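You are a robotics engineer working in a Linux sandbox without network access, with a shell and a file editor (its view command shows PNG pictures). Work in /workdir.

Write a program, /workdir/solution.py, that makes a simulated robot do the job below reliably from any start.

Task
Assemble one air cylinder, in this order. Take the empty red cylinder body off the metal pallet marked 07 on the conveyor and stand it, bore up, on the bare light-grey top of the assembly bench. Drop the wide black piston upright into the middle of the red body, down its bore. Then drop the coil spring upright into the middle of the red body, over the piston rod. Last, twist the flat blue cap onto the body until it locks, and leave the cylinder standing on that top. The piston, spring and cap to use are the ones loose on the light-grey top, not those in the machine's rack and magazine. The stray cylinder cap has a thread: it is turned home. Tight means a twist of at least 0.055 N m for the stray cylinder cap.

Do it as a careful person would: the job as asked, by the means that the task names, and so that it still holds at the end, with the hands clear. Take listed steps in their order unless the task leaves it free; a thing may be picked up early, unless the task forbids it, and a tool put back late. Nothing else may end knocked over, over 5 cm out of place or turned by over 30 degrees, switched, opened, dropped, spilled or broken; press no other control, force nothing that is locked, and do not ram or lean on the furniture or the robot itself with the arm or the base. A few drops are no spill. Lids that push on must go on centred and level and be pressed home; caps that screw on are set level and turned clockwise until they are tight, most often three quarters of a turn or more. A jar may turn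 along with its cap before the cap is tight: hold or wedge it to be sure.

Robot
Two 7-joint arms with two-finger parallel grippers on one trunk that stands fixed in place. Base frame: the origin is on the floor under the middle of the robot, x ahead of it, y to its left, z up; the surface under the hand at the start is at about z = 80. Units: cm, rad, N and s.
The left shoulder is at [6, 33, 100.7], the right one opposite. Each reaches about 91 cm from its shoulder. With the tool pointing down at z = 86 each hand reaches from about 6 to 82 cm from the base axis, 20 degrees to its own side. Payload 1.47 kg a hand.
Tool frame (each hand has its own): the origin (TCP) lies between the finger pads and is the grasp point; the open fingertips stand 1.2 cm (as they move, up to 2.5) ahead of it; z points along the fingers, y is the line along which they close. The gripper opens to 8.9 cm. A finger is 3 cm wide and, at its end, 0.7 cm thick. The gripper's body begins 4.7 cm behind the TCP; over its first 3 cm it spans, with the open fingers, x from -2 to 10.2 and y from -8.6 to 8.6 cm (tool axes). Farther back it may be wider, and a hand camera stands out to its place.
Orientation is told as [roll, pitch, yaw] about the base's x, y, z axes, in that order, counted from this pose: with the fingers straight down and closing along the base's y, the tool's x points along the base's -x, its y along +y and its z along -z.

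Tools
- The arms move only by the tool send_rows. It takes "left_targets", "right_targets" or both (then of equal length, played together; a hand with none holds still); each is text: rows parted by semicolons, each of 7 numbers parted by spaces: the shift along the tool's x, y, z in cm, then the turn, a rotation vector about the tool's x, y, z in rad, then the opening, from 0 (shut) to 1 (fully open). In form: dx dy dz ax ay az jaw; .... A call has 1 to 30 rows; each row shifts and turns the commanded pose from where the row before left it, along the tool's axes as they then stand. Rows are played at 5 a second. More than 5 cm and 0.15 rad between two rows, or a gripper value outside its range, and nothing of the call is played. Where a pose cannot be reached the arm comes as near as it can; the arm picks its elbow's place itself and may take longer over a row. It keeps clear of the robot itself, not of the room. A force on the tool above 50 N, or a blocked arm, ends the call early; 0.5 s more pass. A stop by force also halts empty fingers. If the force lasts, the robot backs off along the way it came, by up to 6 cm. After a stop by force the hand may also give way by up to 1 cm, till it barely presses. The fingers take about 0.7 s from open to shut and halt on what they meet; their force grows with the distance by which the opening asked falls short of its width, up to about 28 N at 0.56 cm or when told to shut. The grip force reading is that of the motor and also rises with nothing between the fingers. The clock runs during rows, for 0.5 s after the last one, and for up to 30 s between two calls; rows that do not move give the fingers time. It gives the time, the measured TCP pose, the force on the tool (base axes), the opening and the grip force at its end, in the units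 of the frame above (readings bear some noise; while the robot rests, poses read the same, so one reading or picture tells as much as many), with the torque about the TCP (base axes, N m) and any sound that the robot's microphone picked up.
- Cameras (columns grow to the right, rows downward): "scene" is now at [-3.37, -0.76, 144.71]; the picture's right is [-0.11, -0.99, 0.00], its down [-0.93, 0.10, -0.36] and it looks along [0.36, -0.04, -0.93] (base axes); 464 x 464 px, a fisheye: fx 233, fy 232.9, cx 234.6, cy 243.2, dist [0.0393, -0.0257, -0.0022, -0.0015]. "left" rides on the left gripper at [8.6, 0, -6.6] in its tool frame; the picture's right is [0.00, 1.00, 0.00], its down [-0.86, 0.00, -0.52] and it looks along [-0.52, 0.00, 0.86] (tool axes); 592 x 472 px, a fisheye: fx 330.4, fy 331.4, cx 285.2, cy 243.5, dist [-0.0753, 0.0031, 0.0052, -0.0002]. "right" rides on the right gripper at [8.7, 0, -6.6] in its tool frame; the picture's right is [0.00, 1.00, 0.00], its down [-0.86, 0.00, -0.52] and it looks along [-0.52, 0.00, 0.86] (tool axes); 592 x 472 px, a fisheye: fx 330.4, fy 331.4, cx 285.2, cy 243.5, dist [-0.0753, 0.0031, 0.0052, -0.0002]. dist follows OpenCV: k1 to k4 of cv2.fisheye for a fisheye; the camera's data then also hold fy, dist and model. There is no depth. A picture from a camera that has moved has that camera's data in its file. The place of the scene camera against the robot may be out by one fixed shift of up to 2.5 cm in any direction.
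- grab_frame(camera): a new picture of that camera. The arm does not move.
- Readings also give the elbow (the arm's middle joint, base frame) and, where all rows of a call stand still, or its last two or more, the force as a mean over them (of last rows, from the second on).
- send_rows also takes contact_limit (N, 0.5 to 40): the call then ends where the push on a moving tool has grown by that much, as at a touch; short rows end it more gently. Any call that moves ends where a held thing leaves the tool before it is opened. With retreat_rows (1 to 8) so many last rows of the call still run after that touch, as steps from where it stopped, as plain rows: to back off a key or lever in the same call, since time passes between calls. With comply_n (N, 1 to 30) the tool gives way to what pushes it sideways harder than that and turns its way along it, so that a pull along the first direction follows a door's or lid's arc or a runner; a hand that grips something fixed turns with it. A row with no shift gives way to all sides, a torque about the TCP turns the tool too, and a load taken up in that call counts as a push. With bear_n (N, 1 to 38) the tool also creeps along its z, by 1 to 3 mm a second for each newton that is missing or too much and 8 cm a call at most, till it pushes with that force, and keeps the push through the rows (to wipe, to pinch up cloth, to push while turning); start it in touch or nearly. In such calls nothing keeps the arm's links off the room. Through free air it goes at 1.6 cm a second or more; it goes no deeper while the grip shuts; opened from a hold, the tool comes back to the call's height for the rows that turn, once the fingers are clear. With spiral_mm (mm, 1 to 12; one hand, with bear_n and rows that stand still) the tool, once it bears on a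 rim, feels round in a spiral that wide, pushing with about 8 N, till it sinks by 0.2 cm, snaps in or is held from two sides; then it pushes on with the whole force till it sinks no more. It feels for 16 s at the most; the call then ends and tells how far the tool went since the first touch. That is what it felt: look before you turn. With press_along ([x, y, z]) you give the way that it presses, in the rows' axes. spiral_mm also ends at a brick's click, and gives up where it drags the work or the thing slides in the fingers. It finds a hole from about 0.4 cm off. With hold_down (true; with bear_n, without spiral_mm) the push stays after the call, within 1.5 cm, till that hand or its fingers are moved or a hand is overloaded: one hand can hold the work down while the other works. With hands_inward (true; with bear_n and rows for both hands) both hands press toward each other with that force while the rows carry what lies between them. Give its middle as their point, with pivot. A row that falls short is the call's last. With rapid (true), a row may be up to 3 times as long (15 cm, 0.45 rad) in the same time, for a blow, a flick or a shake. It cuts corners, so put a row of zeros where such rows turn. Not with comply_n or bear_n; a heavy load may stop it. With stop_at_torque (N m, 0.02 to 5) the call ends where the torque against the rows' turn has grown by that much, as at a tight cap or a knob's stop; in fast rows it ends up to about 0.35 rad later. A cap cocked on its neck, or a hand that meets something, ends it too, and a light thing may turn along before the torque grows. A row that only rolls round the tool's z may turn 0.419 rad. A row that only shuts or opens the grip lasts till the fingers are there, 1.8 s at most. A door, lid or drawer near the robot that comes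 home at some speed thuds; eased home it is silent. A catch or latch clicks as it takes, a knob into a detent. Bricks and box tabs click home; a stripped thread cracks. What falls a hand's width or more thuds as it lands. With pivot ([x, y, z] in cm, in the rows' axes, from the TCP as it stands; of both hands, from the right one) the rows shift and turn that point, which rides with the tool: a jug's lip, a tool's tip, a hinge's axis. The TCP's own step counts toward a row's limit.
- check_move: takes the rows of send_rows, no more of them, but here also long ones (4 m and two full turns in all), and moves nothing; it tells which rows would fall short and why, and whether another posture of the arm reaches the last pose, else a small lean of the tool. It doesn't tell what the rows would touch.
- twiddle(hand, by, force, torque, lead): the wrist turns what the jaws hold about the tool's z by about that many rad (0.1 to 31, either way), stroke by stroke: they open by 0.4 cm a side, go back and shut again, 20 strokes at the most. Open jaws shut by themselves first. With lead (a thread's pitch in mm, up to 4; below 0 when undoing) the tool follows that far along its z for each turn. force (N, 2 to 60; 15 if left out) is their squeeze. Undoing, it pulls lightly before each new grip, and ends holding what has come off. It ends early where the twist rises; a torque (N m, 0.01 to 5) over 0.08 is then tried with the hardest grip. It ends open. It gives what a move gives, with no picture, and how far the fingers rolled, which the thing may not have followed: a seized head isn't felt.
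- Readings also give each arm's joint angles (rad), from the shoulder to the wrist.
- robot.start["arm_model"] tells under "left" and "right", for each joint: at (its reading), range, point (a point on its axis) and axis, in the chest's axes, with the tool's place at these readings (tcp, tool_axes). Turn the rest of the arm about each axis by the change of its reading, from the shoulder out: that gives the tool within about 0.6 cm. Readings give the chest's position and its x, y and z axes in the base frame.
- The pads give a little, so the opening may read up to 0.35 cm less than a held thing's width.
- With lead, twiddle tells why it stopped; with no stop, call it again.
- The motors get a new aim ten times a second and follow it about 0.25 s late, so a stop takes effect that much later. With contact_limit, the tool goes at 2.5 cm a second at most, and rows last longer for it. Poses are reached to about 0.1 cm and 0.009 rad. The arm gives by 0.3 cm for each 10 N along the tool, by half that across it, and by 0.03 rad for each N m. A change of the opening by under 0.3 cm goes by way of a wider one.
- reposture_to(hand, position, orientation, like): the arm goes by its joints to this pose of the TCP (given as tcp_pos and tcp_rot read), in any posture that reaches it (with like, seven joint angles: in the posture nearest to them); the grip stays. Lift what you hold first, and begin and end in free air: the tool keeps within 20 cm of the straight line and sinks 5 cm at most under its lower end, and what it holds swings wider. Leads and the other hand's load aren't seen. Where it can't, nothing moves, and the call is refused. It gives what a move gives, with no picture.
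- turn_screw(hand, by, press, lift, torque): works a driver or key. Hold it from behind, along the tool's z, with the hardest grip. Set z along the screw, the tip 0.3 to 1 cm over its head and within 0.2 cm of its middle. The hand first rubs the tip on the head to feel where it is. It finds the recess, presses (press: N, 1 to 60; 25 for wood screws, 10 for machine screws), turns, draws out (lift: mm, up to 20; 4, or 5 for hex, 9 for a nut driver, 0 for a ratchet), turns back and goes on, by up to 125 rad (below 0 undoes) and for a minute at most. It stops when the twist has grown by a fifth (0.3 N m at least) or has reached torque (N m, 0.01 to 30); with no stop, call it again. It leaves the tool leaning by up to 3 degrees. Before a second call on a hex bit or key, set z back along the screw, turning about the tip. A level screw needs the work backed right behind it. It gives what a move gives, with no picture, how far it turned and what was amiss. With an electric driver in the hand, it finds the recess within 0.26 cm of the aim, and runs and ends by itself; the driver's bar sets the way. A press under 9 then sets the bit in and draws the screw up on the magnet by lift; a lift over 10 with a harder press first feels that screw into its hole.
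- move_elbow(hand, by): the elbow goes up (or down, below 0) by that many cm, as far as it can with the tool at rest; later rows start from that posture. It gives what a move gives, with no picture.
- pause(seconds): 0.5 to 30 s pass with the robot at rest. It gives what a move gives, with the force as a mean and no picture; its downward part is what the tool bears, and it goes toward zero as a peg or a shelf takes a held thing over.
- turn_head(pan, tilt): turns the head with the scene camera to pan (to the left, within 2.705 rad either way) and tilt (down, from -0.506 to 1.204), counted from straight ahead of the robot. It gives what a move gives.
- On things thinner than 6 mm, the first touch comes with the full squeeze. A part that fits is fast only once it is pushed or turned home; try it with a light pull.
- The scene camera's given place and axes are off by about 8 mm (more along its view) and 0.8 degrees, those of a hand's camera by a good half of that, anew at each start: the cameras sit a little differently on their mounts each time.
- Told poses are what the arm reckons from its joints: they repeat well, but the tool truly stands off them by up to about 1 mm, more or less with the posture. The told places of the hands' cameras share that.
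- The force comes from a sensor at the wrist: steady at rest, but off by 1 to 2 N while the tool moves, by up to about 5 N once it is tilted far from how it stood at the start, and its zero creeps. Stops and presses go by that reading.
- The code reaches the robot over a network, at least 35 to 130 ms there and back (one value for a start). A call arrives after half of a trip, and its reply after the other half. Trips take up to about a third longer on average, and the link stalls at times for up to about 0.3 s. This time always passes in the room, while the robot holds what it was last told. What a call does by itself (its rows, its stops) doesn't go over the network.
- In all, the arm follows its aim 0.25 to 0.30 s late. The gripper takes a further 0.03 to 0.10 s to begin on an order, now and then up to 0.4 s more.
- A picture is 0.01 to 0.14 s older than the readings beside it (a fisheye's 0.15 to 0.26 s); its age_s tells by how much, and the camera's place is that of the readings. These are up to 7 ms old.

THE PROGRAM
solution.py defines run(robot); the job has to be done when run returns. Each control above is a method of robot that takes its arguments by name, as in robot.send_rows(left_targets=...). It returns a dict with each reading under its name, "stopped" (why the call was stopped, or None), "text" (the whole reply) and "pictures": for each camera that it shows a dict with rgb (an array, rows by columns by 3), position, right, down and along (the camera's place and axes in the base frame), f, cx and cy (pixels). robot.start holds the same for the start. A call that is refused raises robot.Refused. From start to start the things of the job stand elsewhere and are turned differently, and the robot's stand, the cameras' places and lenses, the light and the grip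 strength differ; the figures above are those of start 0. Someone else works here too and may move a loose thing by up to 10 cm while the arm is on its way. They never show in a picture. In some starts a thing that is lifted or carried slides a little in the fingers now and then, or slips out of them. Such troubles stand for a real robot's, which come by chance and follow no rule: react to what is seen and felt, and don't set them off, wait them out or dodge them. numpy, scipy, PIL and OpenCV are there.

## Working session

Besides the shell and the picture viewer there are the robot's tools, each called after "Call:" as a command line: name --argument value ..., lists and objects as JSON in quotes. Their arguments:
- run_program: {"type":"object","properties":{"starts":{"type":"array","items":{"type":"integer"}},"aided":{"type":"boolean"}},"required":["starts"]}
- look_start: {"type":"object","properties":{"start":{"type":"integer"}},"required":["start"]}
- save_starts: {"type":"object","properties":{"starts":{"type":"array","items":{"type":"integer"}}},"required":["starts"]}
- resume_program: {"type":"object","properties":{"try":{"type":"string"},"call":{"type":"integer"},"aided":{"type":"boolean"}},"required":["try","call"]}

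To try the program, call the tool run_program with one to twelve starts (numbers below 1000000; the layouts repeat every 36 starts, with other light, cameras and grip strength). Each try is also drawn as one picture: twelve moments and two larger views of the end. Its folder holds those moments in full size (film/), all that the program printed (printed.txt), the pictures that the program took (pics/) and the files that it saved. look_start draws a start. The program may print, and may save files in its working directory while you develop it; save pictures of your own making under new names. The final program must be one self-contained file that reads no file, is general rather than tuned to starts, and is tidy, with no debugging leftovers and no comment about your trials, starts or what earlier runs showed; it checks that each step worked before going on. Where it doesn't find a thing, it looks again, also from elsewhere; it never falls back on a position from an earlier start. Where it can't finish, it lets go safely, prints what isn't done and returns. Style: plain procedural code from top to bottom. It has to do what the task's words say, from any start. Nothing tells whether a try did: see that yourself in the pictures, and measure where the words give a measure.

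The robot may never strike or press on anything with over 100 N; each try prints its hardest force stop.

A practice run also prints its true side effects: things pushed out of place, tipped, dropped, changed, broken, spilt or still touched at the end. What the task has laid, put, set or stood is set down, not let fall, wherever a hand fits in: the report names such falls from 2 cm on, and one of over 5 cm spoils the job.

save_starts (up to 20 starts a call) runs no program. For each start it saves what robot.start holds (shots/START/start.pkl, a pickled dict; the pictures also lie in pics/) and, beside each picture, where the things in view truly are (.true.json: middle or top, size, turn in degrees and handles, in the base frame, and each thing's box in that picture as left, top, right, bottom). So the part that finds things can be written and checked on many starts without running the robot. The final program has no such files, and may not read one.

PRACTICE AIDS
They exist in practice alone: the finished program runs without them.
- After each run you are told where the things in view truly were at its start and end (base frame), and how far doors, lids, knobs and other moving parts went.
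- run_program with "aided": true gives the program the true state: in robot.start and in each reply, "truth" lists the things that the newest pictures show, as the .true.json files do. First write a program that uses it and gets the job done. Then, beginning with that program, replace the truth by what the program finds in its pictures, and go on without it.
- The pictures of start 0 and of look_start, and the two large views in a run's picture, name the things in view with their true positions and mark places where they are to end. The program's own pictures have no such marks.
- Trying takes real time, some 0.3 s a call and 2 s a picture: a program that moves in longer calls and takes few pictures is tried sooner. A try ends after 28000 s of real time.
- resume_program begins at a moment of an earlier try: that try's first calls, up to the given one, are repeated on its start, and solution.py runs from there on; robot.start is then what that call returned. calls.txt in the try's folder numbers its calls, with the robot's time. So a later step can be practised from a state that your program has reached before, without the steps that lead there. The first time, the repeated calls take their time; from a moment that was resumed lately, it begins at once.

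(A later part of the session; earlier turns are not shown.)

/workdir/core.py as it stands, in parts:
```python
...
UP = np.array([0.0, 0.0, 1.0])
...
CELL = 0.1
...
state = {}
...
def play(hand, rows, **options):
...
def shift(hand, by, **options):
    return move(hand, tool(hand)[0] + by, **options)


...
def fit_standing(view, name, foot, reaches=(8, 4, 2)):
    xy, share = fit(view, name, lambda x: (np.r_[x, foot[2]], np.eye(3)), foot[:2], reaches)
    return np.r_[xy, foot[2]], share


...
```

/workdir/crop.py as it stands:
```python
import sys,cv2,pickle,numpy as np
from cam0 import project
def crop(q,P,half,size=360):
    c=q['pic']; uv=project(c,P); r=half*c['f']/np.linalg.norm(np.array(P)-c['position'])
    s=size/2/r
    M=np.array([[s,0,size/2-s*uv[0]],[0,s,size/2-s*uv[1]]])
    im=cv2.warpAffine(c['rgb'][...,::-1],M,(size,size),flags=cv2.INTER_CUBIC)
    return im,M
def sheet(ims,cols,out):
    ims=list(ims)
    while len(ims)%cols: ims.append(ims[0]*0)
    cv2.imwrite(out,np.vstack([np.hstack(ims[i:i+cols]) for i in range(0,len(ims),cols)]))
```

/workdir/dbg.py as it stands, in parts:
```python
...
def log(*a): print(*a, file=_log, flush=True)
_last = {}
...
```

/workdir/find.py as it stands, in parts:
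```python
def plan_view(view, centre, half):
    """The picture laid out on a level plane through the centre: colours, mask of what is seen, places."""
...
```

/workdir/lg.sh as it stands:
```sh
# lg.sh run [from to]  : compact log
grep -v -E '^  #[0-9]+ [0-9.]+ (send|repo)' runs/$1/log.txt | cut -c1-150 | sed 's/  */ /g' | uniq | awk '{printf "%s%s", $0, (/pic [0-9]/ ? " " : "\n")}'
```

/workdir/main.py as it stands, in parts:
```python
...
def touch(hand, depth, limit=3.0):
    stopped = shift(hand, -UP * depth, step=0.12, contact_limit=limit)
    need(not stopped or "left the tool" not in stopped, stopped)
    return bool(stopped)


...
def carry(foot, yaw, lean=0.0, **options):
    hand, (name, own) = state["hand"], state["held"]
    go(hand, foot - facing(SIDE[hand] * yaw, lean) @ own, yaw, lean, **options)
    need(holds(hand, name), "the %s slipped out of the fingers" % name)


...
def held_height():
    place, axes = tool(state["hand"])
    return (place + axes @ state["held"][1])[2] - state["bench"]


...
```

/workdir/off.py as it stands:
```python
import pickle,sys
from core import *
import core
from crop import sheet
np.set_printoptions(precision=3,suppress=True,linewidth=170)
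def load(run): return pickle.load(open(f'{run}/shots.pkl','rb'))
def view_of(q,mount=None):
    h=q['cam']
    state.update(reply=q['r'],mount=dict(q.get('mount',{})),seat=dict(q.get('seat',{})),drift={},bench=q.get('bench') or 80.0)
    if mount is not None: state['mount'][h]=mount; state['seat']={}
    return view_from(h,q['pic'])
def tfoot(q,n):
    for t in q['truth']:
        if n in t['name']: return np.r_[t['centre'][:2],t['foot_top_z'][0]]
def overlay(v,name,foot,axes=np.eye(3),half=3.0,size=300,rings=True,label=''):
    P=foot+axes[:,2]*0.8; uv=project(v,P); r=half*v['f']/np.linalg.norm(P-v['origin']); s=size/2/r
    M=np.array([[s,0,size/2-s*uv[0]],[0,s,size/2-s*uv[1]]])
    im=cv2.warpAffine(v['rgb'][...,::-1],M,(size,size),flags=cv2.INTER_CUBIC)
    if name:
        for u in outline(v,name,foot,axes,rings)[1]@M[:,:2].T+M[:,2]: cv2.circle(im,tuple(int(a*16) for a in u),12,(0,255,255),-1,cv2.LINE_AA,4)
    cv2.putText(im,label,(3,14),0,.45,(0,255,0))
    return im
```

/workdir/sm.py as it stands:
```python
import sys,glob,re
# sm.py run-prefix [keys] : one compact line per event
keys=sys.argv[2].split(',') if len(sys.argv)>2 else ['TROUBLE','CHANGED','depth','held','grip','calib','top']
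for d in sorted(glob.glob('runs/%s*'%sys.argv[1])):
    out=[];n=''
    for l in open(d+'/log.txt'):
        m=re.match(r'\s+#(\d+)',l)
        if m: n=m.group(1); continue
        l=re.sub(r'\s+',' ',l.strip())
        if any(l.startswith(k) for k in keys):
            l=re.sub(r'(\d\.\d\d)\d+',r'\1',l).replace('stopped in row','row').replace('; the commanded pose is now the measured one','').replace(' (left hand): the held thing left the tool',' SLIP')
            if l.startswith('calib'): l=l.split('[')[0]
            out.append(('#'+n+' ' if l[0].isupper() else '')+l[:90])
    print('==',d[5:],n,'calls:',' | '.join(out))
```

```bash
cd /workdir; python3 sm.py 017 TROUBLE,depth,held,grip,calib,top | cut -c1-700
```

```text
== 017_start1001 123 calls: calibrated 0.20  | grip 1.2 0.7 | held piston [ 0.02 -0.04 ] 1.0 | depth (0, 0) 1.26 | grip 1.2 0.7 | held spring [-0.02 -0.06] 0.83 | depth (0, 0) 1.81 | grip 0.0 0.0 | held cap [-0.00 -0.06] 1.0 | depth 2.39 | depth 2.13 | top 2.96
== 017_start1002 121 calls: calibrated 0.12  | grip 1.2 0.7 | held piston [-0.01 -0.01] 1.0 | depth (0, 0) 1.26 | grip 1.2 0.7 | held spring [ 0.03 -0.03] 1.0 | depth (0, 0) 1.79 | grip 2.0 0.0 | held cap [ 0.06 -0.03 ] 1.0 | depth 2.42 | depth 2.14 | top 2.89
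== 017_start1003 118 calls: calibrated 0.23  | grip 1.2 0.7 | held piston [-0.05 0.02] 1.0 | depth (0, 0) 1.24 | grip 1.2 0.7 | held spring [0.01 0.02] 1.0 | depth (0, 0) 1.81 | grip 0.0 0.0 | held cap [0.03 0.02] 1.0 | depth 2.16 | depth 2.06 | top 2.94
== 017_start1004 124 calls: calibrated 0.13  | grip 1.4 0.7 | held piston [-0.01 0.05] 1.0 | depth (0, 0) 1.32 | grip 1.2 0.7 | held spring [-0.00 0.07] 1.0 | depth (0, 0) 1.8 | grip 0.0 0.0 | held cap [0.02 0.07] 0.99 | depth 2.18 | depth 2.14 | top 2.91
== 017_start1005 202 calls: calibrated 0.15  | grip 1.2 0.7 | held piston [0.00 0.00] 1.0 | depth (0, 0) 2.46 | depth (1, 0) 2.48 | depth (-1, 0) 2.44 | depth (0, 1) 2.48 | depth (0, -1) 2.46 | depth (1, 1) 2.46 | depth (-1, -1) 2.45 | depth (1, -1) 2.46 | depth (-1, 1) 2.46 | depth (2, 0) 2.49 | depth (-2, 0) 2.49 | #112 TROUBLE the piston did not enter the bore | grip 1.2 0.7 | held piston [0.02 0.00] 1.0 | depth (0, 0) 1.22 | grip 1.4 0.7 | held spring [-0.01 0.01] 1.0 | depth (0, 0) 1.84 | grip 0.0 0.0 | held cap [ 0.01 -0.00] 1.0 | depth 2.15 | depth 2.10 | top 3.01
== 017_start1006 123 calls: calibrated 0.13  | grip 0.0 -0.8 | held piston [-0.04 -0.00] 1.0 | depth (0, 0) 1.31 | grip 1.2 0.7 | held spring [ 0.00 -0.00] 1.0 | depth (0, 0) 1.83 | grip 0.0 0.0 | held cap [ 0.04 -0.02] 1.0 | depth 2.16 | depth 2.13 | top 2.95
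== 017_start1009 123 calls: calibrated 0.20  | grip 1.2 0.7 | held piston [ 0.02 -0.05] 1.0 | depth (0, 0) 1.21 | grip 1.2 0.7 | held spring [ 0.05 -0.05] 1.0 | depth (0, 0) 1.87 | grip 0.0 0.0 | held cap [ 0.01 -0.06] 1.0 | depth 2.44 | depth 2.12 | top 2.92
== 017_start1010 123 calls: calibrated 0.16  | grip 1.2 0.7 | held piston [0.01 0.03] 1.0 | depth (0, 0) 1.19 | grip 1.2 0.7 | held spring [0.01 0.02] 0.96 | depth (0, 0) 1.78 | grip 2.0 0.0 | held cap [-0.04 0.01] 1.0 | depth 2.42 | depth 2.03 | top 2.91
== 017_start1012 132 calls: calibrated 0.13  | grip 1.4 0.7 | held piston [-0.02 0.00] 1.0 | depth (0, 0) 1.23 | grip 1.2 0.7 | held spring [ 0.14 -0.00] 0.83 | depth (0, 0) 1.8 | grip 0.0 0.0 | held cap [-0.01 0.01] 1.0 | depth 2.24 | depth 2.17 | top 2.93
== 017_start1015 155 calls: calibrated 0.16  | grip 2.2 0.7 | held piston [0.05 0.02] 1.0 | #56 TROUBLE the body has been moved | grip 1.2 0.7 | held piston [0.02 0.01 ] 1.0 | depth (0, 0) 1.28 | grip 0.0 -0.8 | held spring [0.04 0.03] 1.0 | depth (0, 0) 1.82 | grip 2.2 0.0 | held cap [-0.02 0.00] 1.0 | depth 2.21 | depth 1.96 | top 2.93
== 017_start1023 215 calls: calibrated 0.14  | #33 TROUBLE row 7 SLIP | grip 1.0 0.0 | grip 1.0 0.7 | #70 TROUBLE the fingers did not reach the bench | #79 TROUBLE the piston is not to be seen on the bench top | grip 0.2 -0.8 | held piston [0. 0.] 0.0 | depth (0, 0) 2.41 | depth (1, 0) 2.43 | depth (-1, 0) 2.46 | depth (0, 1) 2.42 | depth (0, -1) 1.27 | grip 1.4 0.0 | #154 TROUBLE the spring slipped out of the fingers | grip 1.2 0.7 | held spring [0.01 0.00] 1.0 | depth (0, 0) 1.79 | grip 1.2 0.0 | held cap [ 0.12 -0.02] 1.0 | depth 2.46 | depth 2.12 | top 2.93
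== 017_start1024 129 calls: calibrated 0.23  | grip 1.2 0.7 | held piston [-0.03 0.12] 0.97 | depth (0, 0) 1.27 | grip 0.4 0.0 | held spring [-0.07 0.17 ] 1.0 | depth (0, 0) 1.79 | grip 2.2 0.0 | held cap [-0.02 0.16] 1.0 | depth 2.17 | depth 2.09 | top 2.93
```

```bash
cd /workdir; sh lg.sh 017_start1023 | sed -n 3,200p | grep -v -E "^(floor|own|over|body \[)" | cut -c1-150 | head -110
```

```text
 #27 pic 8 take_from_pallet body seen [64.794 36.489 99.26 ] [64.79 36.561 96.709] 0.9498327759197325
 in hand body [0.14 0.02 2.21] tilt 0 [64.8, 36.5, 100.1]
 in hand body [ 0.17 -0.03 2.18] tilt 0 [48.6, 16.0, 100.0]
 in hand body [-3.59 -0.22 6.03] tilt 0 [31.4, 8.2, 81.2]
TROUBLE stopped in row 7 (left hand): the held thing left the tool; the commanded pose is now the measured one
 in hand body [-3.59 -0.21 6.03] tilt 0 [31.4, 8.2, 81.2]
 #37 pic 9 survey  #40 pic 10 inspect inspect body 1.0 [31.405 8.269 79.965] 0.9320388349514563
grip 1.0 0.0
 #42 pic 11 pick over body [31.408 8.234 79.965] 0.94
 in hand body [-0.01 0.02 2.06] tilt 0 [31.3, 8.2, 84.4]
 in hand body [0.03 0.01 2.11] tilt 0 [34.1, 8.0, 85.6]
 #50 pic 12 stand_body  in hand body [-0.04 0.03 2.03] tilt 0 [38.3, 0.6, 85.7]
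 in hand body [ 0.03 -0.01 1.74] tilt 0 [38.4, 0.7, 82.6]
 in hand body [-0.04 0.02 1.74] tilt 0 [38.4, 0.7, 81.3]
 #58 pic 13 inspect inspect body 1.0 [38.471 0.752 79.965] 0.9377049180327869
 #60 pic 14 survey  #62 pic 15 survey  #64 pic 16 survey  #66 pic 17 inspect inspect piston 0.32494574728268705 [52.88 -7.143 79.965] 0.76744186046511
grip 1.0 0.7
 #68 pic 18 pick over piston [52.886 -7.167 79.965] 0.67
TROUBLE the fingers did not reach the bench
 #75 pic 19 inspect inspect body 1.0 [38.466 0.743 79.965] 0.9278688524590164
 #77 pic 20 survey  #79 pic 21 inspect inspect piston 0.342282300654314 [53.197 -7.42 79.965] 0.27906976744186046
TROUBLE the piston is not to be seen on the bench top
 #84 pic 22 inspect inspect body 1.0 [38.478 0.737 79.965] 0.9449838187702265
 #86 pic 23 survey  #88 pic 24 inspect inspect piston 0.29061150589497564 [52.901 -7.134 79.965] 0.6046511627906976
grip 0.2 -0.8
 #91 pic 25 pick over piston [52.872 -7.153 79.965] 0.57
 in hand piston [-0.92 -0.04 2.69] tilt 1 [52.9, -7.2, 84.2]
 in hand piston [-0.87 0. 2.68] tilt 1 [40.2, 5.2, 84.0]
 #99 pic 26 hover held piston [0. 0.] 0.0
 in hand piston [-0.9 -0.03 2.67] tilt 1 [38.6, 0.7, 84.1]
 in hand piston [-0.82 0.02 2.71] tilt 1 [38.4, 0.8, 83.7]
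 in hand piston [-0.87 0.02 2.73] tilt 1 [38.4, 0.7, 83.8]
 in hand piston [-0.89 -0.01 2.72] tilt 1 [38.4, 0.7, 83.7]
 in hand piston [-0.9 -0.06 2.69] tilt 1 [38.6, 0.8, 83.8]
 in hand piston [-0.91 -0.01 2.66] tilt 2 [38.5, 0.8, 83.8]
 in hand piston [-0.88 0.03 2.67] tilt 2 [38.5, 0.8, 83.5]
depth (0, 0) 2.41
 in hand piston [-0.88 0.04 2.69] tilt 2 [38.5, 0.8, 83.7]
 in hand piston [-0.87 -0.02 2.69] tilt 1 [38.4, 0.7, 83.8]
 in hand piston [-0.83 0.02 2.72] tilt 1 [38.3, 0.5, 83.8]
 in hand piston [-0.84 -0.03 2.7 ] tilt 1 [38.5, 0.6, 83.7]
 in hand piston [-0.88 -0.05 2.68] tilt 1 [38.4, 0.7, 83.8]
 in hand piston [-0.83 -0.05 2.69] tilt 1 [38.5, 0.5, 83.7]
 in hand piston [-0.81 -0.06 2.68] tilt 1 [38.5, 0.5, 83.5]
depth (1, 0) 2.43
 in hand piston [-0.82 -0.06 2.69] tilt 1 [38.5, 0.5, 83.7]
 in hand piston [-0.85 0.01 2.69] tilt 1 [38.4, 0.9, 83.8]
 in hand piston [-0.86 0.04 2.67] tilt 1 [38.5, 0.9, 83.8]
 in hand piston [-0.83 0.02 2.66] tilt 1 [38.5, 0.8, 83.8]
 in hand piston [-0.84 -0.01 2.67] tilt 2 [38.5, 0.8, 83.8]
 in hand piston [-0.89 -0.07 2.68] tilt 2 [38.6, 0.9, 83.8]
 in hand piston [-0.88 -0.03 2.71] tilt 1 [38.6, 0.9, 83.5]
depth (-1, 0) 2.46
 in hand piston [-0.87 -0.05 2.71] tilt 1 [38.6, 0.9, 83.7]
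 in hand piston [-0.84 -0.07 2.66] tilt 1 [38.4, 0.8, 83.8]
 in hand piston [-0.87 0.03 2.69] tilt 0 [38.3, 0.8, 83.8]
 in hand piston [-0.85 -0.06 2.66] tilt 0 [38.4, 0.8, 83.8]
 in hand piston [-0.9 -0.05 2.69] tilt 0 [38.4, 0.8, 83.8]
 in hand piston [-0.88 -0.03 2.67] tilt 0 [38.4, 0.8, 83.5]
depth (0, 1) 2.42
 in hand piston [-0.9 -0.02 2.7 ] tilt 0 [38.4, 0.8, 83.7]
 in hand piston [-0.84 -0.03 2.69] tilt 0 [38.6, 0.6, 83.8]
 in hand piston [-0.86 -0.02 2.68] tilt 1 [38.6, 0.7, 83.8]
 in hand piston [-0.86 0.01 2.72] tilt 1 [38.5, 0.7, 82.3]
depth (0, -1) 1.27
 CHANGED piston ([38.5, 0.7, 82.3], 1) ([38.6, 0.7, 81.3], 0)
 #134 pic 27 inspect inspect body 1.0 [38.621 0.795 79.965] 0.941747572815534
 #136 pic 28 survey  #138 pic 29 survey  #140 pic 30 survey  #142 pic 31 survey  #145 pic 32 inspect inspect spring 0.8351132656371949 [29.97 23.08 79
grip 1.4 0.0
 #147 pic 33 pick over spring [30.013 23.05 79.965] 0.95
 in hand spring [-0. 0.03 2.48] tilt 1 [30.0, 22.9, 83.9]
 in hand spring [-5.99 4.47 5.66] tilt 180 [38.3, 12.4, 80.7]
TROUBLE the spring slipped out of the fingers
 in hand spring [-5.98 4.47 5.66] tilt 180 [38.3, 12.4, 80.7]
 #159 pic 34 inspect inspect body 1.0 [38.616 0.781 79.965] 0.9385113268608414
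 #161 pic 35 survey  #163 pic 36 inspect inspect spring 0.8051052977360929 [38.29 12.453 79.965] 1.0
grip 1.2 0.7
 #165 pic 37 pick over spring [38.277 12.45 79.965] 1.0
 in hand spring [ 0.74 -0.02 2.47] tilt 179 [38.2, 12.3, 83.8]
 in hand spring [ 0.71 -0.03 2.41] tilt 180 [40.4, 5.1, 83.9]
 #173 pic 38 hover held spring [0.017 0.002] 1.0
 in hand spring [ 0.74 -0.02 2.39] tilt 179 [38.5, 0.7, 83.8]
 in hand spring [0.74 0.02 2.39] tilt 180 [38.6, 0.7, 83.5]
 in hand spring [0.76 0.01 2.39] tilt 180 [38.5, 0.6, 83.5]
 in hand spring [ 0.73 -0.07 2.39] tilt 179 [38.7, 0.6, 83.5]
 in hand spring [ 0.77 -0.02 2.37] tilt 179 [38.5, 0.6, 83.5]
 in hand spring [ 0.73 -0.07 2.47] tilt 178 [38.6, 0.6, 83.4]
 in hand spring [ 0.75 -0.05 2.38] tilt 178 [38.6, 0.6, 82.6]
depth (0, 0) 1.79
 CHANGED body ([38.6, 0.7, 81.3], 0) ([38.4, 0.8, 81.3], 0)
 CHANGED piston ([38.6, 0.7, 81.4], 0) ([38.4, 0.7, 81.4], 0)
 CHANGED spring ([38.6, 0.6, 82.6], 178) ([38.4, 0.7, 81.5], 180)
 #184 pic 39 inspect inspect body 1.0 [38.358 0.84 79.965] 0.941747572815534
 #186 pic 40 survey  #188 pic 41 inspect inspect cap 1.0 [48.48 -2.214 79.965] 1.0
grip 1.2 0.0
 #190 pic 42 pick over cap [48.511 -2.267 79.965] 1.0
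 in hand cap [ 0.11 -0.02 2.45] tilt 0 [48.5, -2.4, 83.5]
 in hand cap [ 0.07 -0.04 2.51] tilt 0 [34.9, 4.0, 83.5]
 #198 pic 43 hover held cap [ 0.128 -0.025] 1.0
 in hand cap [0.04 0.02 2.5 ] tilt 0 [38.4, 0.7, 83.4]
 in hand cap [0.05 0.03 2.55] tilt 0 [38.4, 0.7, 83.2]
 in hand cap [ 0.08 -0.03 2.47] tilt 0 [38.5, 0.7, 82.9]
depth 2.4687217933145575
 CHANGED piston ([38.4, 0.8, 81.3], 0) ([38.6, 0.6, 81.3], 0)
 in hand cap [ 0.01 -0.02 2.53] tilt 1 [38.5, 0.7, 82.5]
depth 2.1286575047391807
 CHANGED body ([38.5, 0.7, 81.2], 0) ([38.6, 0.5, 81.2], 0)
 CHANGED piston ([38.6, 0.6, 81.3], 0) ([38.6, 0.4, 81.3], 0)
 CHANGED spring ([38.5, 0.7, 81.5], 180) ([38.6, 0.5, 81.5], 180)
 in hand cap [ 0.03 -0.05 2.47] tilt 0 [38.6, 0.5, 82.5]
```

```bash
cd /workdir; sh lg.sh 017_start1005 | sed -n '/pick over piston/,/depth (-1, 0)/p' | head -24 | cut -c1-120; echo; sh lg.sh 017_start1024 | sed -n '/pick over piston/,/depth (0, 0)/p' | head -14| cut -c1-120; grep calibrated runs/017_start1024/log.txt; grep "inspect body" runs/017_start1005/log.txt runs/017_start1024/log.txt
cat > o2.py <<'EOF'
from off import *
exec(open('find.py').read())
ims=[]
S=load('runs/017_start1023')
for i in (14,17,18,21,24,25):
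    v=view_of(S[i]); t=tfoot(S[i],'piston'); f,sh=fit_standing(v,'piston',t)
    im=overlay(v,'piston',f,half=5,size=300,label='%d %.2f'%(i,sh)); ims.append(im)
print(S[17]['top'].round(1).tolist())
sheet(ims,3,'v/a.png')
EOF
python3 o2.py
```

```text
 #48 pic 13 pick over piston [45.342 19.187 79.964] 1.0
floor 0.03
own [0.673 0.013 3.776]
 in hand piston [0.69 0.01 2.69] tilt 0 [45.3, 19.1, 84.2]
 in hand piston [0.61 0.01 2.77] tilt 0 [43.3, 13.8, 84.0]
 #56 pic 14 hover held piston [0.003 0.007] 1.0
body [41.429 9.422 79.964] 0.92
 in hand piston [ 0.69 -0.01 2.73] tilt 0 [41.5, 9.3, 84.0]
 in hand piston [0.7 0. 2.74] tilt 0 [41.5, 9.3, 83.7]
 in hand piston [ 0.7 -0.02 2.74] tilt 1 [41.5, 9.3, 83.7]
 in hand piston [0.7 0.03 2.71] tilt 1 [41.5, 9.4, 83.5]
depth (0, 0) 2.46
 in hand piston [0.65 0.01 2.71] tilt 1 [41.4, 9.4, 83.7]
 in hand piston [ 0.65 -0.01 2.7 ] tilt 1 [41.5, 9.2, 83.8]
 in hand piston [0.66 0.01 2.73] tilt 1 [41.5, 9.2, 83.8]
 in hand piston [0.69 0.08 2.69] tilt 1 [41.4, 9.3, 83.7]
 in hand piston [ 0.63 -0.02 2.71] tilt 1 [41.5, 9.2, 83.8]
 in hand piston [ 0.62 -0.03 2.69] tilt 2 [41.5, 9.2, 83.8]
 in hand piston [ 0.64 -0.01 2.72] tilt 2 [41.4, 9.3, 83.5]
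depth (1, 0) 2.48
 in hand piston [ 0.64 -0.01 2.7 ] tilt 2 [41.4, 9.3, 83.7]
 in hand piston [0.71 0.02 2.7 ] tilt 1 [41.5, 9.4, 83.8]
 in hand piston [ 0.62 -0.04 2.68] tilt 1 [41.6, 9.5, 83.8]
 in hand piston [ 0.66 -0.02 2.68] tilt 1 [41.6, 9.4, 83.5]

 #50 pic 14 pick over piston [36.563 1.539 80.014] 0.94
floor -0.01
own [ 0.761 -0.011 3.741]
 in hand piston [ 0.81 -0.01 2.69] tilt 1 [36.6, 1.5, 84.2]
 in hand piston [ 0.78 -0.03 2.72] tilt 0 [43.2, 13.5, 84.2]
 #58 pic 15 hover held piston [-0.038 0.124] 0.97
body [41.368 9.052 80.014] 0.94
 in hand piston [0.84 0.01 2.72] tilt 0 [41.4, 8.9, 84.0]
 in hand piston [0.82 0.01 2.67] tilt 0 [41.4, 9.1, 83.8]
 in hand piston [ 0.85 -0.02 2.71] tilt 1 [41.4, 9.0, 83.8]
 in hand piston [0.77 0.05 2.65] tilt 1 [41.4, 9.1, 82.4]
depth (0, 0) 1.27
calibrated 0.2333230419441712 [ 0.137  0.511  0.972  0.005 -0.013 -0.023]
runs/017_start1005/log.txt:inspect body 1.0 [41.45   9.334 79.964] 0.9504950495049505
runs/017_start1005/log.txt:inspect body 1.0 [41.484  9.339 79.964] 0.9537953795379538
runs/017_start1005/log.txt:inspect body 1.0 [41.556  9.24  79.964] 0.9438943894389439
runs/017_start1005/log.txt:inspect body 1.0 [41.56   9.252 79.964] 0.9370860927152318
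runs/017_start1024/log.txt:inspect body 1.0 [41.343  8.962 80.014] 0.925
runs/017_start1024/log.txt:inspect body 1.0 [41.126  8.928 80.014] 0.93125
runs/017_start1024/log.txt:inspect body 1.0 [41.249  8.956 80.014] 0.940809968847352
[[54.400001525878906, 17.799999237060547], [54.20000076293945, 23.899999618530273], [54.20000076293945, 24.299999237060547], [54.0, 24.5], [54.0, 24.600000381469727], [53.79999923706055, 24.799999237060547], [53.599998474121094, 24.899999618530273], [52.900001525878906, 25.0], [38.20000076293945, 25.100000381469727], [36.0, 25.100000381469727], [20.200000762939453, 25.100000381469727], [20.0, 25.0], [19.700000762939453, 24.700000762939453], [19.600000381469727, 24.5], [19.5, 24.100000381469727], [19.399999618530273, 23.100000381469727], [19.299999237060547, 13.800000190734863], [19.200000762939453, 0.6000000238418579], [19.200000762939453, -30.700000762939453], [19.200000762939453, -33.70000076293945], [50.5, -33.70000076293945], [54.400001525878906, 4.300000190734863]]
```

View /workdir/v/a.png

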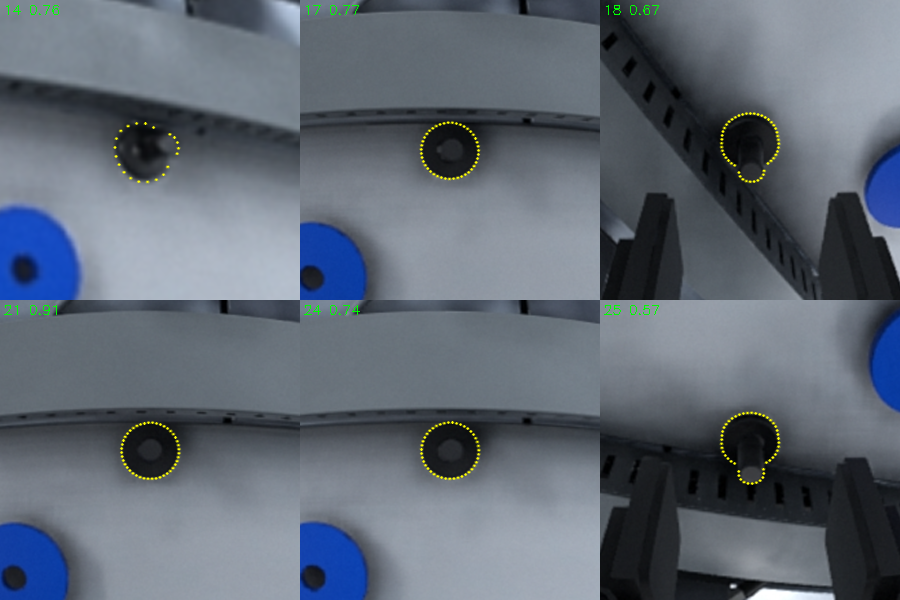

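```bash
cd /workdir; cat > hp.py <<'EOF'
import re,sys,glob,numpy as np
from scipy.spatial.transform import Rotation
D=np.diag([-1.,1,-1])
num=lambda s:np.array([float(x) for x in re.findall(r'-?\d+\.?\d*',s)])
for d in sys.argv[1:]:
    own=body=None;out=[]
    for l in open(d+'/log.txt'):
        m=re.match(r'\s+#\d+ [\d.]+ send l (\[.*?\]) (\[.*?\])',l)
        if m: P=num(m.group(1));A=Rotation.from_euler('xyz',num(m.group(2))).as_matrix()@D
        if l.startswith('own'): own=num(l)*[1,0,1]
        if l.startswith('body ['): body=num(l)[:3]
        if l.startswith('depth (') and own[2]>3.5: out.append('%s%s'%((P+A@own-body)[:2].round(2),'IN' if num(l)[-1]<2 else ''))
    print(d[9:],' '.join(out))
EOF
python3 hp.py runs/017_start1005 runs/017_start1023; grep -A14 "#56 pic" runs/017_start1005/log.txt | grep "#" | cut -c1-150
```

```text
start1005 [ 0.1 -0. ] [-0.07 -0.13] [ 0.15 -0.01] [-0.07 -0.06] [ 0.24 -0.17] [-0.12 -0.11] [ 0.27 -0.01] [ 0.15 -0.26] [-0.03  0.1 ] [-0.02 -0.35] [0.16 0.15] [ 0.09 -0.05]IN
start1023 [ 0.02 -0.04] [-0.01 -0.24] [0.08 0.1 ] [-0.12 -0.03] [ 0.03 -0.1 ]IN
  #56 pic 14 hover
  #57 82.5 send l [41.74, 9.95, 86.73] [0.002, 0.002, 1.206] F [0.2, 0.3, 0.0] T [-0.04, 0.02, 0.01] g 0.78 27.8 
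  #58 83.3 send l [41.76, 9.96, 86.44] [0.0, 0.003, 1.199] F [-0.1, 0.1, 0.3] T [-0.01, -0.02, 0.01] g 0.78 28.1 
  #59 84.2 send l [41.75, 9.94, 86.44] [0.006, -0.003, 1.198] F [0.1, -0.1, 0.3] T [0.01, 0.0, 0.01] g 0.78 27.9 
  #60 85.7 send l [41.79, 10.03, 86.21] [0.005, -0.003, 1.199] F [-0.1, -0.4, 0.5] T [0.04, -0.03, 0.01] g 0.78 28.0 stopped in row 5 (left hand): TOU
  #61 86.5 send l [41.65, 9.99, 86.41] [0.005, -0.003, 1.199] F [0.3, -0.3, 0.1] T [0.05, 0.03, 0.01] g 0.78 27.3 
  #62 87.3 send l [41.74, 9.79, 86.5] [0.005, -0.004, 1.197] F [0.1, -0.1, 0.0] T [0.01, 0.01, 0.0] g 0.78 27.9 
```

```bash
cd /workdir; cp solution.py sol_keep.py; grep -n -m3 -E "^ *(60|61|62)\b" runs/017_start1005/calls.txt | cut -c1-150; cat > t9.py <<'EOF'
def run(robot):
    state.update(robot=robot, reply=robot.start, jaw={"left": 0.0, "right": 1.0}, mount={}, seat={}, drift={}, bench=79.964, hand="left", held=None)
    own = np.array([0.673, 0, 3.776]); state["held"] = "piston", own
    def body():
        return [t["centre"] for t in _last["truth"] if "body" in t["name"]][0]
    for k, off in enumerate([None, (0.2, 0), (0, 0.2), (-0.2, -0.1), (0.15, -0.25), (-0.3, 0.1)]):
        if off:
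            shift("left", UP * (2.8 - held_height()), step=0.5)
            carry(np.r_[np.array(body()[:2]) + off, 79.964 + 2.7], 1.2)
            touch("left", 1.8, 2.0)
        b = body(); h = held_height(); t0 = state["reply"]["time"]
        if h > 2.2:
            play("left", [[0] * 7] * 3, bear_n=5, spiral_mm=4)
        print(off, b, round(h, 2), "->", body(), round(held_height(), 2), round(state["reply"]["time"] - t0, 1), state["reply"]["text"].split("head pan")[-1].split("\n", 1)[1:], state["reply"]["stopped"])
EOF
cat core.py find.py main.py t9.py dbg.py > solution.py
```

```text
60:60 85.7 s send_rows
61:61 86.5 s send_rows
62:62 87.3 s send_rows
```

Call:
resume_program --try "017_start1005" --call 60 --aided true

```text
start 1005: the program ran to its end; ended at 129 s after 20 calls; force stops 0; side effects: body red is still touched; piston black is still touched; picture: runs/018_start1005/film.png
truly, at the start (base frame, cm): wide-bore cylinder body middle [64.7, 36.5, 98.1], turned -78.0 degrees; bench top top [36.5, -37.3, 80.0], turned -90.0 degrees; wide piston middle [45.4, 19.1, 81.0], turned 146.0 degrees; coil spring middle [47.0, -7.3, 80.7], turned 10.0 degrees; stray cylinder cap middle [48.5, -2.3, 80.4], turned -90.0 degrees
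truly, at the end (base frame, cm): wide-bore cylinder body middle [42.1, 11.8, 81.2], turned -83.0 degrees; bench top top [36.5, -37.3, 80.0], turned -90.0 degrees; wide piston middle [42.0, 11.4, 82.4], turned 145.0 degrees; coil spring middle [47.0, -7.3, 80.7], turned 10.0 degrees; stray cylinder cap middle [48.5, -2.3, 80.4], turned -90.0 degrees; left signal plug middle [65.7, 16.7, 85.1], turned -90.0 degrees; left signal cable middle [69.0, 20.1, 85.8]; right plug front thumb screw middle [63.4, -18.8, 86.0], turned to 0.0 degrees (shut 0.0, open 270.0); gauge lever middle [60.7, -47.2, 94.0], turned to -0.0 degrees (shut 0.0, open 55.0); right signal plug middle [65.7, -18.8, 85.1], turned -90.0 degrees; right signal cable middle [69.1, -16.1, 86.2]; right plug rear thumb screw middle [68.0, -18.8, 86.0], turned to 0.0 degrees (shut 0.0, open 270.0); workpiece pallet middle [70.5, 39.8, 95.4], turned -90.0 degrees; gauge zero key middle [66.0, -51.7, 96.1], slid to -0.0 (shut 0.0, open 0.3)
truly, parts that move: gauge lever turns from 0 (shut) to 55 (open) degrees: -0 at the start, -0 to -0 on the way, -0 at the end; spring shuttle slides from 0 (shut) to 76 (open) mm: 0 at the start, 0 to 0 on the way, 0 at the end; right clamp knob turns from 0 (shut) to 90 (open) degrees: 0 at the start, 0 to 0 on the way, 0 at the end; left clamp knob turns from 0 (shut) to 90 (open) degrees: 0 at the start, 0 to 0 on the way, 0 at the end; coupler strap slides from 0 (shut) to 8 (open) mm: 0 at the start, 0 to 0 on the way, 0 at the end; right plug front thumb screw turns from 0 (shut) to 270 (open) degrees: 0 at the start, 0 to 0 on the way, 0 at the end; right plug rear thumb screw turns from 0 (shut) to 270 (open) degrees: 0 at the start, 0 to 0 on the way, 0 at the end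; gauge zero key slides from 0 (shut) to 3 (open) mm: -0 at the start, -0 to -0 on the way, -0 at the end
None [41.5, 9.3, 81.2] 2.46 -> [41.5, 9.5, 81.3] 1.22 3.2 ['stopped in row 3 (left hand): it sank and bears again, or is held from two sides; the commanded pose is now the measured one'] stopped in row 3 (left hand): it sank and bears again, or is held from two sides; the commanded pose is now the measured one
(0.2, 0) [41.5, 9.5, 81.2] 2.48 -> [41.8, 10.1, 81.2] 1.2 5.8 ['stopped in row 3 (left hand): it sank and bears again, or is held from two sides; the commanded pose is now the measured one'] stopped in row 3 (left hand): it sank and bears again, or is held from two sides; the commanded pose is now the measured one
(0, 0.2) [41.8, 10.1, 81.2] 2.36 -> [41.9, 10.7, 81.2] 1.21 7.2 ['stopped in row 3 (left hand): it sank and bears again, or is held from two sides; the commanded pose is now the measured one'] stopped in row 3 (left hand): it sank and bears again, or is held from two sides; the commanded pose is now the measured one
(-0.2, -0.1) [41.8, 10.8, 81.2] 2.16 -> [41.8, 10.8, 81.2] 2.16 0.0 ["stopped in row 6 (left hand): the force on the tool changed by as much as was asked; the commanded pose now lies on the row's line, as far along as the tool got"] stopped in row 6 (left hand): the force on the tool changed by as much as was asked; the commanded pose now lies on the row's line, as far along as the tool got
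(0.15, -0.25) [41.9, 10.8, 81.2] 2.31 -> [42.1, 11.1, 81.2] 1.24 4.0 ['stopped in row 3 (left hand): it sank and bears again, or is held from two sides; the commanded pose is now the measured one'] stopped in row 3 (left hand): it sank and bears again, or is held from two sides; the commanded pose is now the measured one
(-0.3, 0.1) [42.0, 11.1, 81.2] 2.37 -> [42.1, 11.8, 81.2] 1.23 4.0 ['stopped in row 3 (left hand): it sank and bears again, or is held from two sides; the commanded pose is now the measured one'] stopped in row 3 (left hand): it sank and bears again, or is held from two sides; the commanded pose is now the measured one
```

```bash
cd /workdir; cut -c1-140 runs/018_start1005/log.txt | sed 's/stopped in.*//' | paste -sd' ' | sed 's/  #/\n#/g; s/  */ /g' | sed 's/F \[.*T \[[^]]*\]//' | cut -c1-200 | head -24
```

```text
#1 88.9 send l [41.8, 9.99, 84.97] [0.011, -0.009, 1.199]  g 0.78 27.9 in hand piston [ 0.65 -0.06 2.66] tilt 5 [41.6, 9.4, 82.3] 
#2 90.4 send l [41.81, 9.93, 86.53] [0.011, -0.009, 1.199]  g 0.78 28.0 in hand piston [ 0.59 -0.03 2.72] tilt 5 [41.6, 9.4, 83.8] 
#3 91.2 send l [41.93, 10.23, 86.41] [-0.007, 0.0, 1.199]  g 0.78 28.0 in hand piston [0.67 0. 2.71] tilt 5 [41.7, 9.6, 83.7] 
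#4 92.6 send l [41.91, 10.19, 86.22] [-0.007, 0.0, 1.199]  g 0.78 27.6 in hand piston [0.63 0. 2.72] tilt 5 [41.7, 9.6, 83.5] 
#5 98.4 send l [41.89, 10.07, 84.94] [-0.005, -0.002, 1.199]  g 0.78 27.8 CHANGED body ([41.5, 9.5, 81.2], 0) ([41.8, 10.1, 81.2], 0) in hand piston [0.42 0.06 2.54] tilt 29 [41.7, 9.7, 82.4] 
#6 99.8 send l [41.85, 10.11, 86.54] [-0.005, -0.002, 1.201]  g 0.78 27.7 in hand piston [0.44 0. 2.54] tilt 29 [41.7, 9.7, 84.0] 
#7 100.6 send l [42.11, 10.89, 86.42] [0.002, 0.002, 1.199]  g 0.78 28.0 in hand piston [0.43 0.05 2.52] tilt 28 [41.9, 10.5, 83.9] 
#8 102.2 send l [42.13, 10.87, 86.1] [0.004, 0.002, 1.199]  g 0.78 27.7 in hand piston [ 0.39 -0.02 2.6 ] tilt 28 [42.0, 10.5, 83.5] 
#9 109.4 send l [41.9, 10.72, 84.95] [-0.002, -0.002, 1.201]  g 0.78 27.7 CHANGED body ([41.8, 10.1, 81.2], 0) ([41.9, 10.7, 81.2], 0) in hand piston [0.47 0.04 2.55] tilt 31 [41.7, 10.3, 82.4] 
#10 110.8 send l [41.91, 10.74, 86.52] [-0.002, -0.002, 1.201]  g 0.78 27.2 in hand piston [ 0.36 -0.02 2.52] tilt 31 [41.8, 10.4, 84.0] 
#11 111.7 send l [41.98, 11.22, 86.44] [-0.002, -0.002, 1.202]  g 0.78 28.6 in hand piston [0.46 0.02 2.54] tilt 31 [41.8, 10.8, 83.9] 
#12 113.5 send l [42.0, 11.2, 85.9] [0.0, -0.002, 1.201]  g 0.78 27.6 in hand piston [ 0.41 -0.05 2.5 ] tilt 31 [41.9, 10.8, 83.4] 
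#13 114.6 send l [42.0, 11.22, 86.63] [-0.002, -0.002, 1.201]  g 0.78 28.4 in hand piston [ 0.43 -0.05 2.53] tilt 31 [41.9, 10.8, 84.1] 
#14 115.4 send l [42.15, 11.15, 86.43] [0.005, 0.006, 1.203]  g 0.78 28.3 in hand piston [0.37 0. 2.53] tilt 31 [42.0, 10.8, 83.9] 
#15 117.0 send l [42.16, 11.14, 86.05] [0.005, 0.005, 1.201]  g 0.78 27.8 in hand piston [ 0.46 -0.02 2.55] tilt 31 [42.0, 10.7, 83.5] 
#16 121.0 send l [42.2, 11.1, 84.98] [0.0, 0.005, 1.201]  g 0.78 28.0 CHANGED body ([41.9, 10.8, 81.2], 0) ([42.1, 11.1, 81.2], 0) in hand piston [ 0.4 -0.05 2.58] tilt 33 [42.1, 10.7, 82.4] 
#17 122.4 send l [42.23, 11.12, 86.52] [-0.002, 0.005, 1.201]  g 0.78 28.5 in hand piston [ 0.43 -0.03 2.52] tilt 33 [42.1, 10.7, 84.0] 
#18 123.3 send l [41.95, 11.86, 86.36] [0.0, 0.005, 1.201]  g 0.78 28.1 in hand piston [0.38 0.01 2.46] tilt 33 [41.8, 11.5, 83.9] 
#19 124.8 send l [42.02, 11.8, 86.11] [0.0, 0.005, 1.201]  g 0.78 27.7 in hand piston [ 0.4 -0.03 2.51] tilt 33 [41.9, 11.4, 83.6] 
#20 128.8 send l [42.08, 11.78, 84.97] [-0.002, 0.0, 1.201]  g 0.78 27.9 CHANGED body ([42.0, 11.1, 81.2], 0) ([42.1, 11.8, 81.2], 0) in hand piston [ 0.38 -0.06 2.57] tilt 33 [42.0, 11.4, 82.4]
```

```bash
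cd /workdir; cp sol_keep.py solution.py; cat > o4.py <<'EOF'
from off import *
import glob
exec(open('find.py').read())
rows=[[],[],[]]
for run in sorted(glob.glob('runs/017_*'))[:8]:
    S=load(run); got={}
    for q in S:
        if q['tag']!='inspect' or q['body'] is None: continue
        try: b=tfoot(q,'body')
        except: continue
        if b is None: continue
        v=view_of(q)
        if np.linalg.norm(v['origin'][:2]-b[:2])>1.5: continue
        n=sum(1 for k in('piston','spring') if tfoot(q,k) is not None and np.linalg.norm(tfoot(q,k)[:2]-b[:2])<.5)
        got[n]=overlay(v,None,b,half=2.0,size=170,label=run[-4:])
    for n in range(3): rows[n].append(got.get(n,np.zeros((170,170,3),np.uint8)))
cv2.imwrite('v/a.png',np.vstack([np.hstack(r) for r in rows]))
EOF
python3 o4.py
```

```text
(no output)
```

View /workdir/v/a.png

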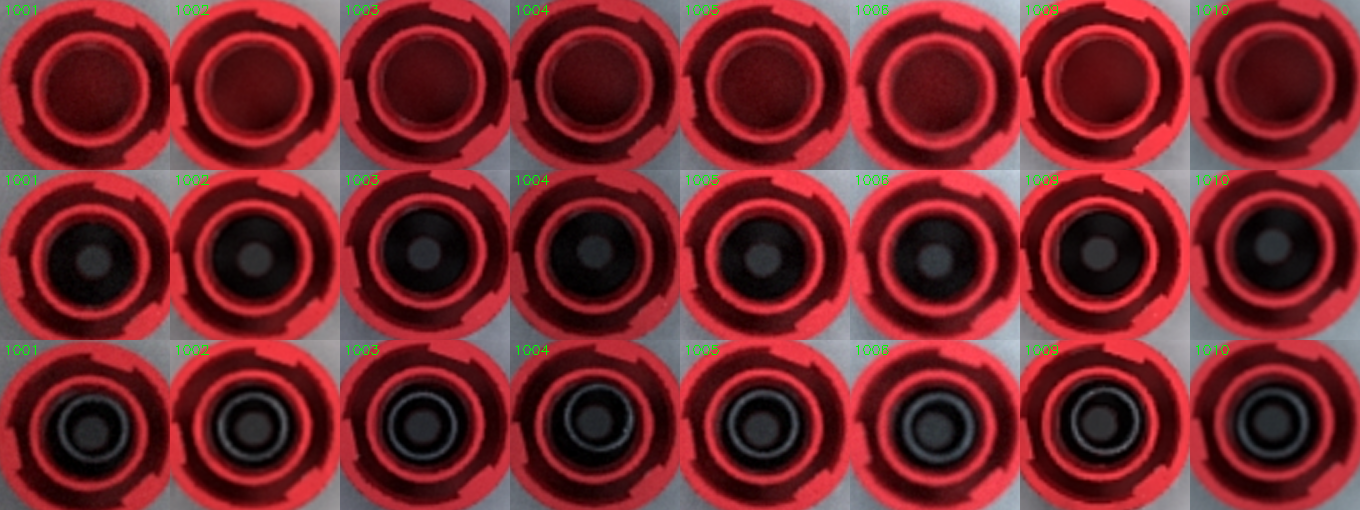

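```bash
cd /workdir; cat >> find.py <<'EOF'


def contents(view, foot):
    """What shows in the body's bore from straight above: its red floor, the piston, or the spring round the rod."""
    colours, _, places = plan_view(view, foot + UP * 2.1, 1.2)
    apart = np.linalg.norm((places - foot)[..., :2], axis=2)
    red, green, _ = np.median(colours[apart < 0.8], axis=0)
    rod = np.median(colours[apart < 0.3, 1])
    angles = np.linspace(0, 2 * np.pi, 24, endpoint=False)
    middles = np.argwhere(apart < 0.36).T[:, :, None]
    rings = map_coordinates(colours[..., 1], middles + 0.68 / CELL * np.array([[np.cos(angles)], [np.sin(angles)]]), order=1)
    ring = np.percentile(rings, 25, axis=1).max()
    log('contents', round(red / green, 2), round(ring / rod, 2))
    if red > 1.8 * green:
        return []
    return ["piston", "spring"] if ring > 0.7 * rod else ["piston"]
EOF
cat > o4.py <<'EOF'
from off import *
import glob,re
exec(open('find.py').read())
R={0:[],1:[],2:[]}
def log(*a): R[n].append(a[1:])
for run in sorted(glob.glob('runs/01[67]_*')):
    S=load(run)
    for q in S:
        if q['tag']!='inspect' or q['body'] is None: continue
        b=tfoot(q,'body')
        if b is None: continue
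        v=view_of(q)
        if np.linalg.norm(v['origin'][:2]-b[:2])>1.5: continue
        n=sum(1 for k in('piston','spring') if tfoot(q,k) is not None and np.linalg.norm(tfoot(q,k)[:2]-b[:2])<.5)
        f,sh=fit_standing(v,'body',b); contents(v,f); R[n][-1]+=(sh,)
for n in R: a=np.array(R[n]); print(n,len(a),a.min(0),np.median(a,0),a.max(0))
D=np.diag([-1.,1,-1]); num=lambda s:np.array([float(x) for x in re.findall(r'-?\d+\.?\d*',s)])
A0=[];A1=[];A2=[]
for d in sorted(glob.glob('runs/01[67]_*')):
    seq=None
    for l in open(d+'/log.txt'):
        m=re.match(r'\s+#\d+ [\d.]+ send l (\[.*?\]) (\[.*?\])',l)
        if m and seq is not None: seq.append((num(m.group(1))+Rotation.from_euler('xyz',num(m.group(2))).as_matrix()@D@own-body)[:2])
        if l.startswith('own'): own=num(l)*[1,0,1]
        if l.startswith('body ['): body=num(l)[:3]; seq=[]
        if l.startswith('depth (0, 0'): A0.append(seq[1]);A1.append(seq[-2]);A2.append(seq[-1])
for A in(A0,A1,A2): A=np.array(A); print(len(A),A.mean(0),A.std(0),np.percentile(np.hypot(*A.T),[50,80,100]))
EOF
python3 o4.py
```

```text
0 24 [4.4   0.8   0.895] [5.185 0.975 0.932] [6.42  1.13  0.951]
1 25 [1.22  0.22  0.888] [1.31  0.25  0.941] [1.45  0.3   0.958]
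2 18 [1.06  0.76  0.515] [1.14  0.94  0.935] [1.22  1.09  0.944]
38 [0.027 0.006] [0.08  0.077] [0.106 0.136 0.23 ]
38 [ 0.009 -0.012] [0.07  0.061] [0.085 0.112 0.152]
38 [ 0.033 -0.016] [0.08  0.067] [0.102 0.132 0.186]
```

```bash
cd /workdir; sed -i 's/red > 1.8 \* green/red > 2.5 * green/; s/ring > 0.7 \* rod/ring > 0.5 * rod/' find.py; cat > hp.py <<'EOF'
from off import *
import glob,re
D=np.diag([-1.,1,-1]); num=lambda s:np.array([float(x) for x in re.findall(r'-?\d+\.?\d*',s)])
A0=[];A1=[];A2=[]
for d in sorted(sum([glob.glob('runs/%s*'%a) for a in sys.argv[1:]],[])):
    seq=None;S=load(d);out=[]
    for l in open(d+'/log.txt'):
        m=re.match(r'\s+#\d+ pic (\d+) hover',l)
        if m: view_of(S[int(m.group(1))]); drift=state['drift']['left'].copy()
        m=re.match(r'\s+#\d+ [\d.]+ send l (\[.*?\]) (\[.*?\])',l)
        if m and seq is not None: seq.append((num(m.group(1))+drift+Rotation.from_euler('xyz',num(m.group(2))).as_matrix()@D@own-body)[:2])
        if l.startswith('own'): own=num(l)*[1,0,1]
        if l.startswith('body ['): body=num(l)[:3]; seq=[]
        if l.startswith('depth (0, 0'): A0.append(seq[1]);A1.append(seq[-2]);A2.append(seq[-1])
        if l.startswith('depth (') and own[2]>3.5: out.append('%s%s'%(seq[-1].round(2),'IN' if num(l)[-1]<2 else ''))
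    if len(out)>1: print(d,' '.join(out))
for A in(A0,A1,A2): A=np.array(A); print(len(A),A.mean(0),A.std(0),np.percentile(np.hypot(*A.T),[50,80,100]))
EOF
python3 hp.py 016 017
```

```text
runs/017_start1005 [0.05 0.08] [-0.13 -0.05] [0.1  0.07] [-0.13  0.02] [ 0.18 -0.09] [-0.18 -0.03] [0.21 0.07] [ 0.09 -0.18] [-0.09  0.18] [-0.07 -0.27] [0.1  0.22] [0.06 0.01]IN
runs/017_start1023 [0.04 0.02] [ 0.01 -0.18] [0.1  0.17] [-0.1   0.03] [ 0.05 -0.03]IN
38 [0.012 0.016] [0.043 0.044] [0.055 0.076 0.146]
38 [-0.005 -0.002] [0.018 0.02 ] [0.022 0.028 0.083]
38 [ 0.019 -0.006] [0.033 0.042] [0.052 0.073 0.093]
```

```bash
cd /workdir; for k in "^body \[" "^inspect body" "^inspect piston" "^inspect spring" "^inspect cap" "^over piston" "^over spring" "^over cap" "^cap on" "^body seen"; do echo "$k: $(cat runs/01[67]_*/log.txt | grep "$k" | awk '{printf "%.2f\n",$NF}' | sort -n | head -7 | tr '\n' ' ')"; done; cat runs/01[67]_*/log.txt | grep "^floor" | awk '{print $2}' | sort -n | sed -n '1,3p;$p' | tr '\n' ' '; grep -B1 -A5 "^top" runs/017_start1005/log.txt | grep "send" | cut -c1-210; grep -h "torque" runs/017_*/log.txt | sed 's/.*F \[/F [/; s/ g .*stopped in//; s/(left.*//' | paste -sd' ' | cut -c1-900
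```

```text
^body \[: 0.06 0.73 0.77 0.82 0.86 0.87 0.88 
^inspect body: 0.63 0.90 0.91 0.92 0.92 0.92 0.92 
^inspect piston: 0.16 0.28 0.60 0.77 0.86 0.98 0.98 
^inspect spring: 0.91 0.94 0.97 1.00 1.00 1.00 1.00 
^inspect cap: 1.00 1.00 1.00 1.00 1.00 1.00 1.00 
^over piston: 0.57 0.67 0.67 0.91 0.94 0.94 0.98 
^over spring: 0.90 0.91 0.93 0.95 0.95 0.98 0.98 
^over cap: 0.99 1.00 1.00 1.00 1.00 1.00 1.00 
^cap on: 1.00 1.00 1.00 1.00 1.00 1.00 1.00 
^body seen: 0.81 0.81 0.86 0.91 0.91 0.91 0.91 
-0.12 -0.11 -0.1 0.06   #196 259.1 send l [41.77, 8.95, 85.48] [-0.002, -0.002, 2.401] F [0.3, -0.5, 0.6] T [0.03, 0.02, 0.01] g 1.4 0.0 stopped in row 9 (left hand): TOUCH
  #197 262.3 send l [42.19, 8.7, 85.41] [0.0, 0.005, 2.284] F [-2.1, 2.3, 24.2] T [0.17, 0.16, 0.07] g 1.4 0.4 
F [-0.5, 0.8, 3.0] T [-0.04, 0.13, 0.0] row 6  F [-0.1, 0.9, 1.7] T [-0.03, 0.1, -0.02] row 6  F [-0.1, 0.3, 2.3] T [0.01, 0.13, -0.01] row 6  F [-0.5, 1.0, 2.0] T [-0.03, 0.01, 0.01] row 6  F [-0.2, 0.5, 2.6] T [0.08, 0.1, 0.01] row 7  F [-0.5, 0.1, 1.0] T [0.05, 0.0, 0.01] row 6  F [-0.3, 0.8, 2.4] T [0.02, 0.07, 0.0] row 6  F [-1.1, 0.2, 3.8] T [0.16, 0.02, 0.0] row 6  F [-0.3, 0.4, 2.4] T [0.01, 0.06, 0.01] row 6  F [0.0, 0.8, 2.3] T [0.03, 0.08, -0.02] row 7  F [-0.1, 0.9, 2.0] T [-0.01, 0.09, 0.0] row 6  F [-1.2, 1.1, 4.4] T [0.09, 0.02, 0.0] row 6 
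```

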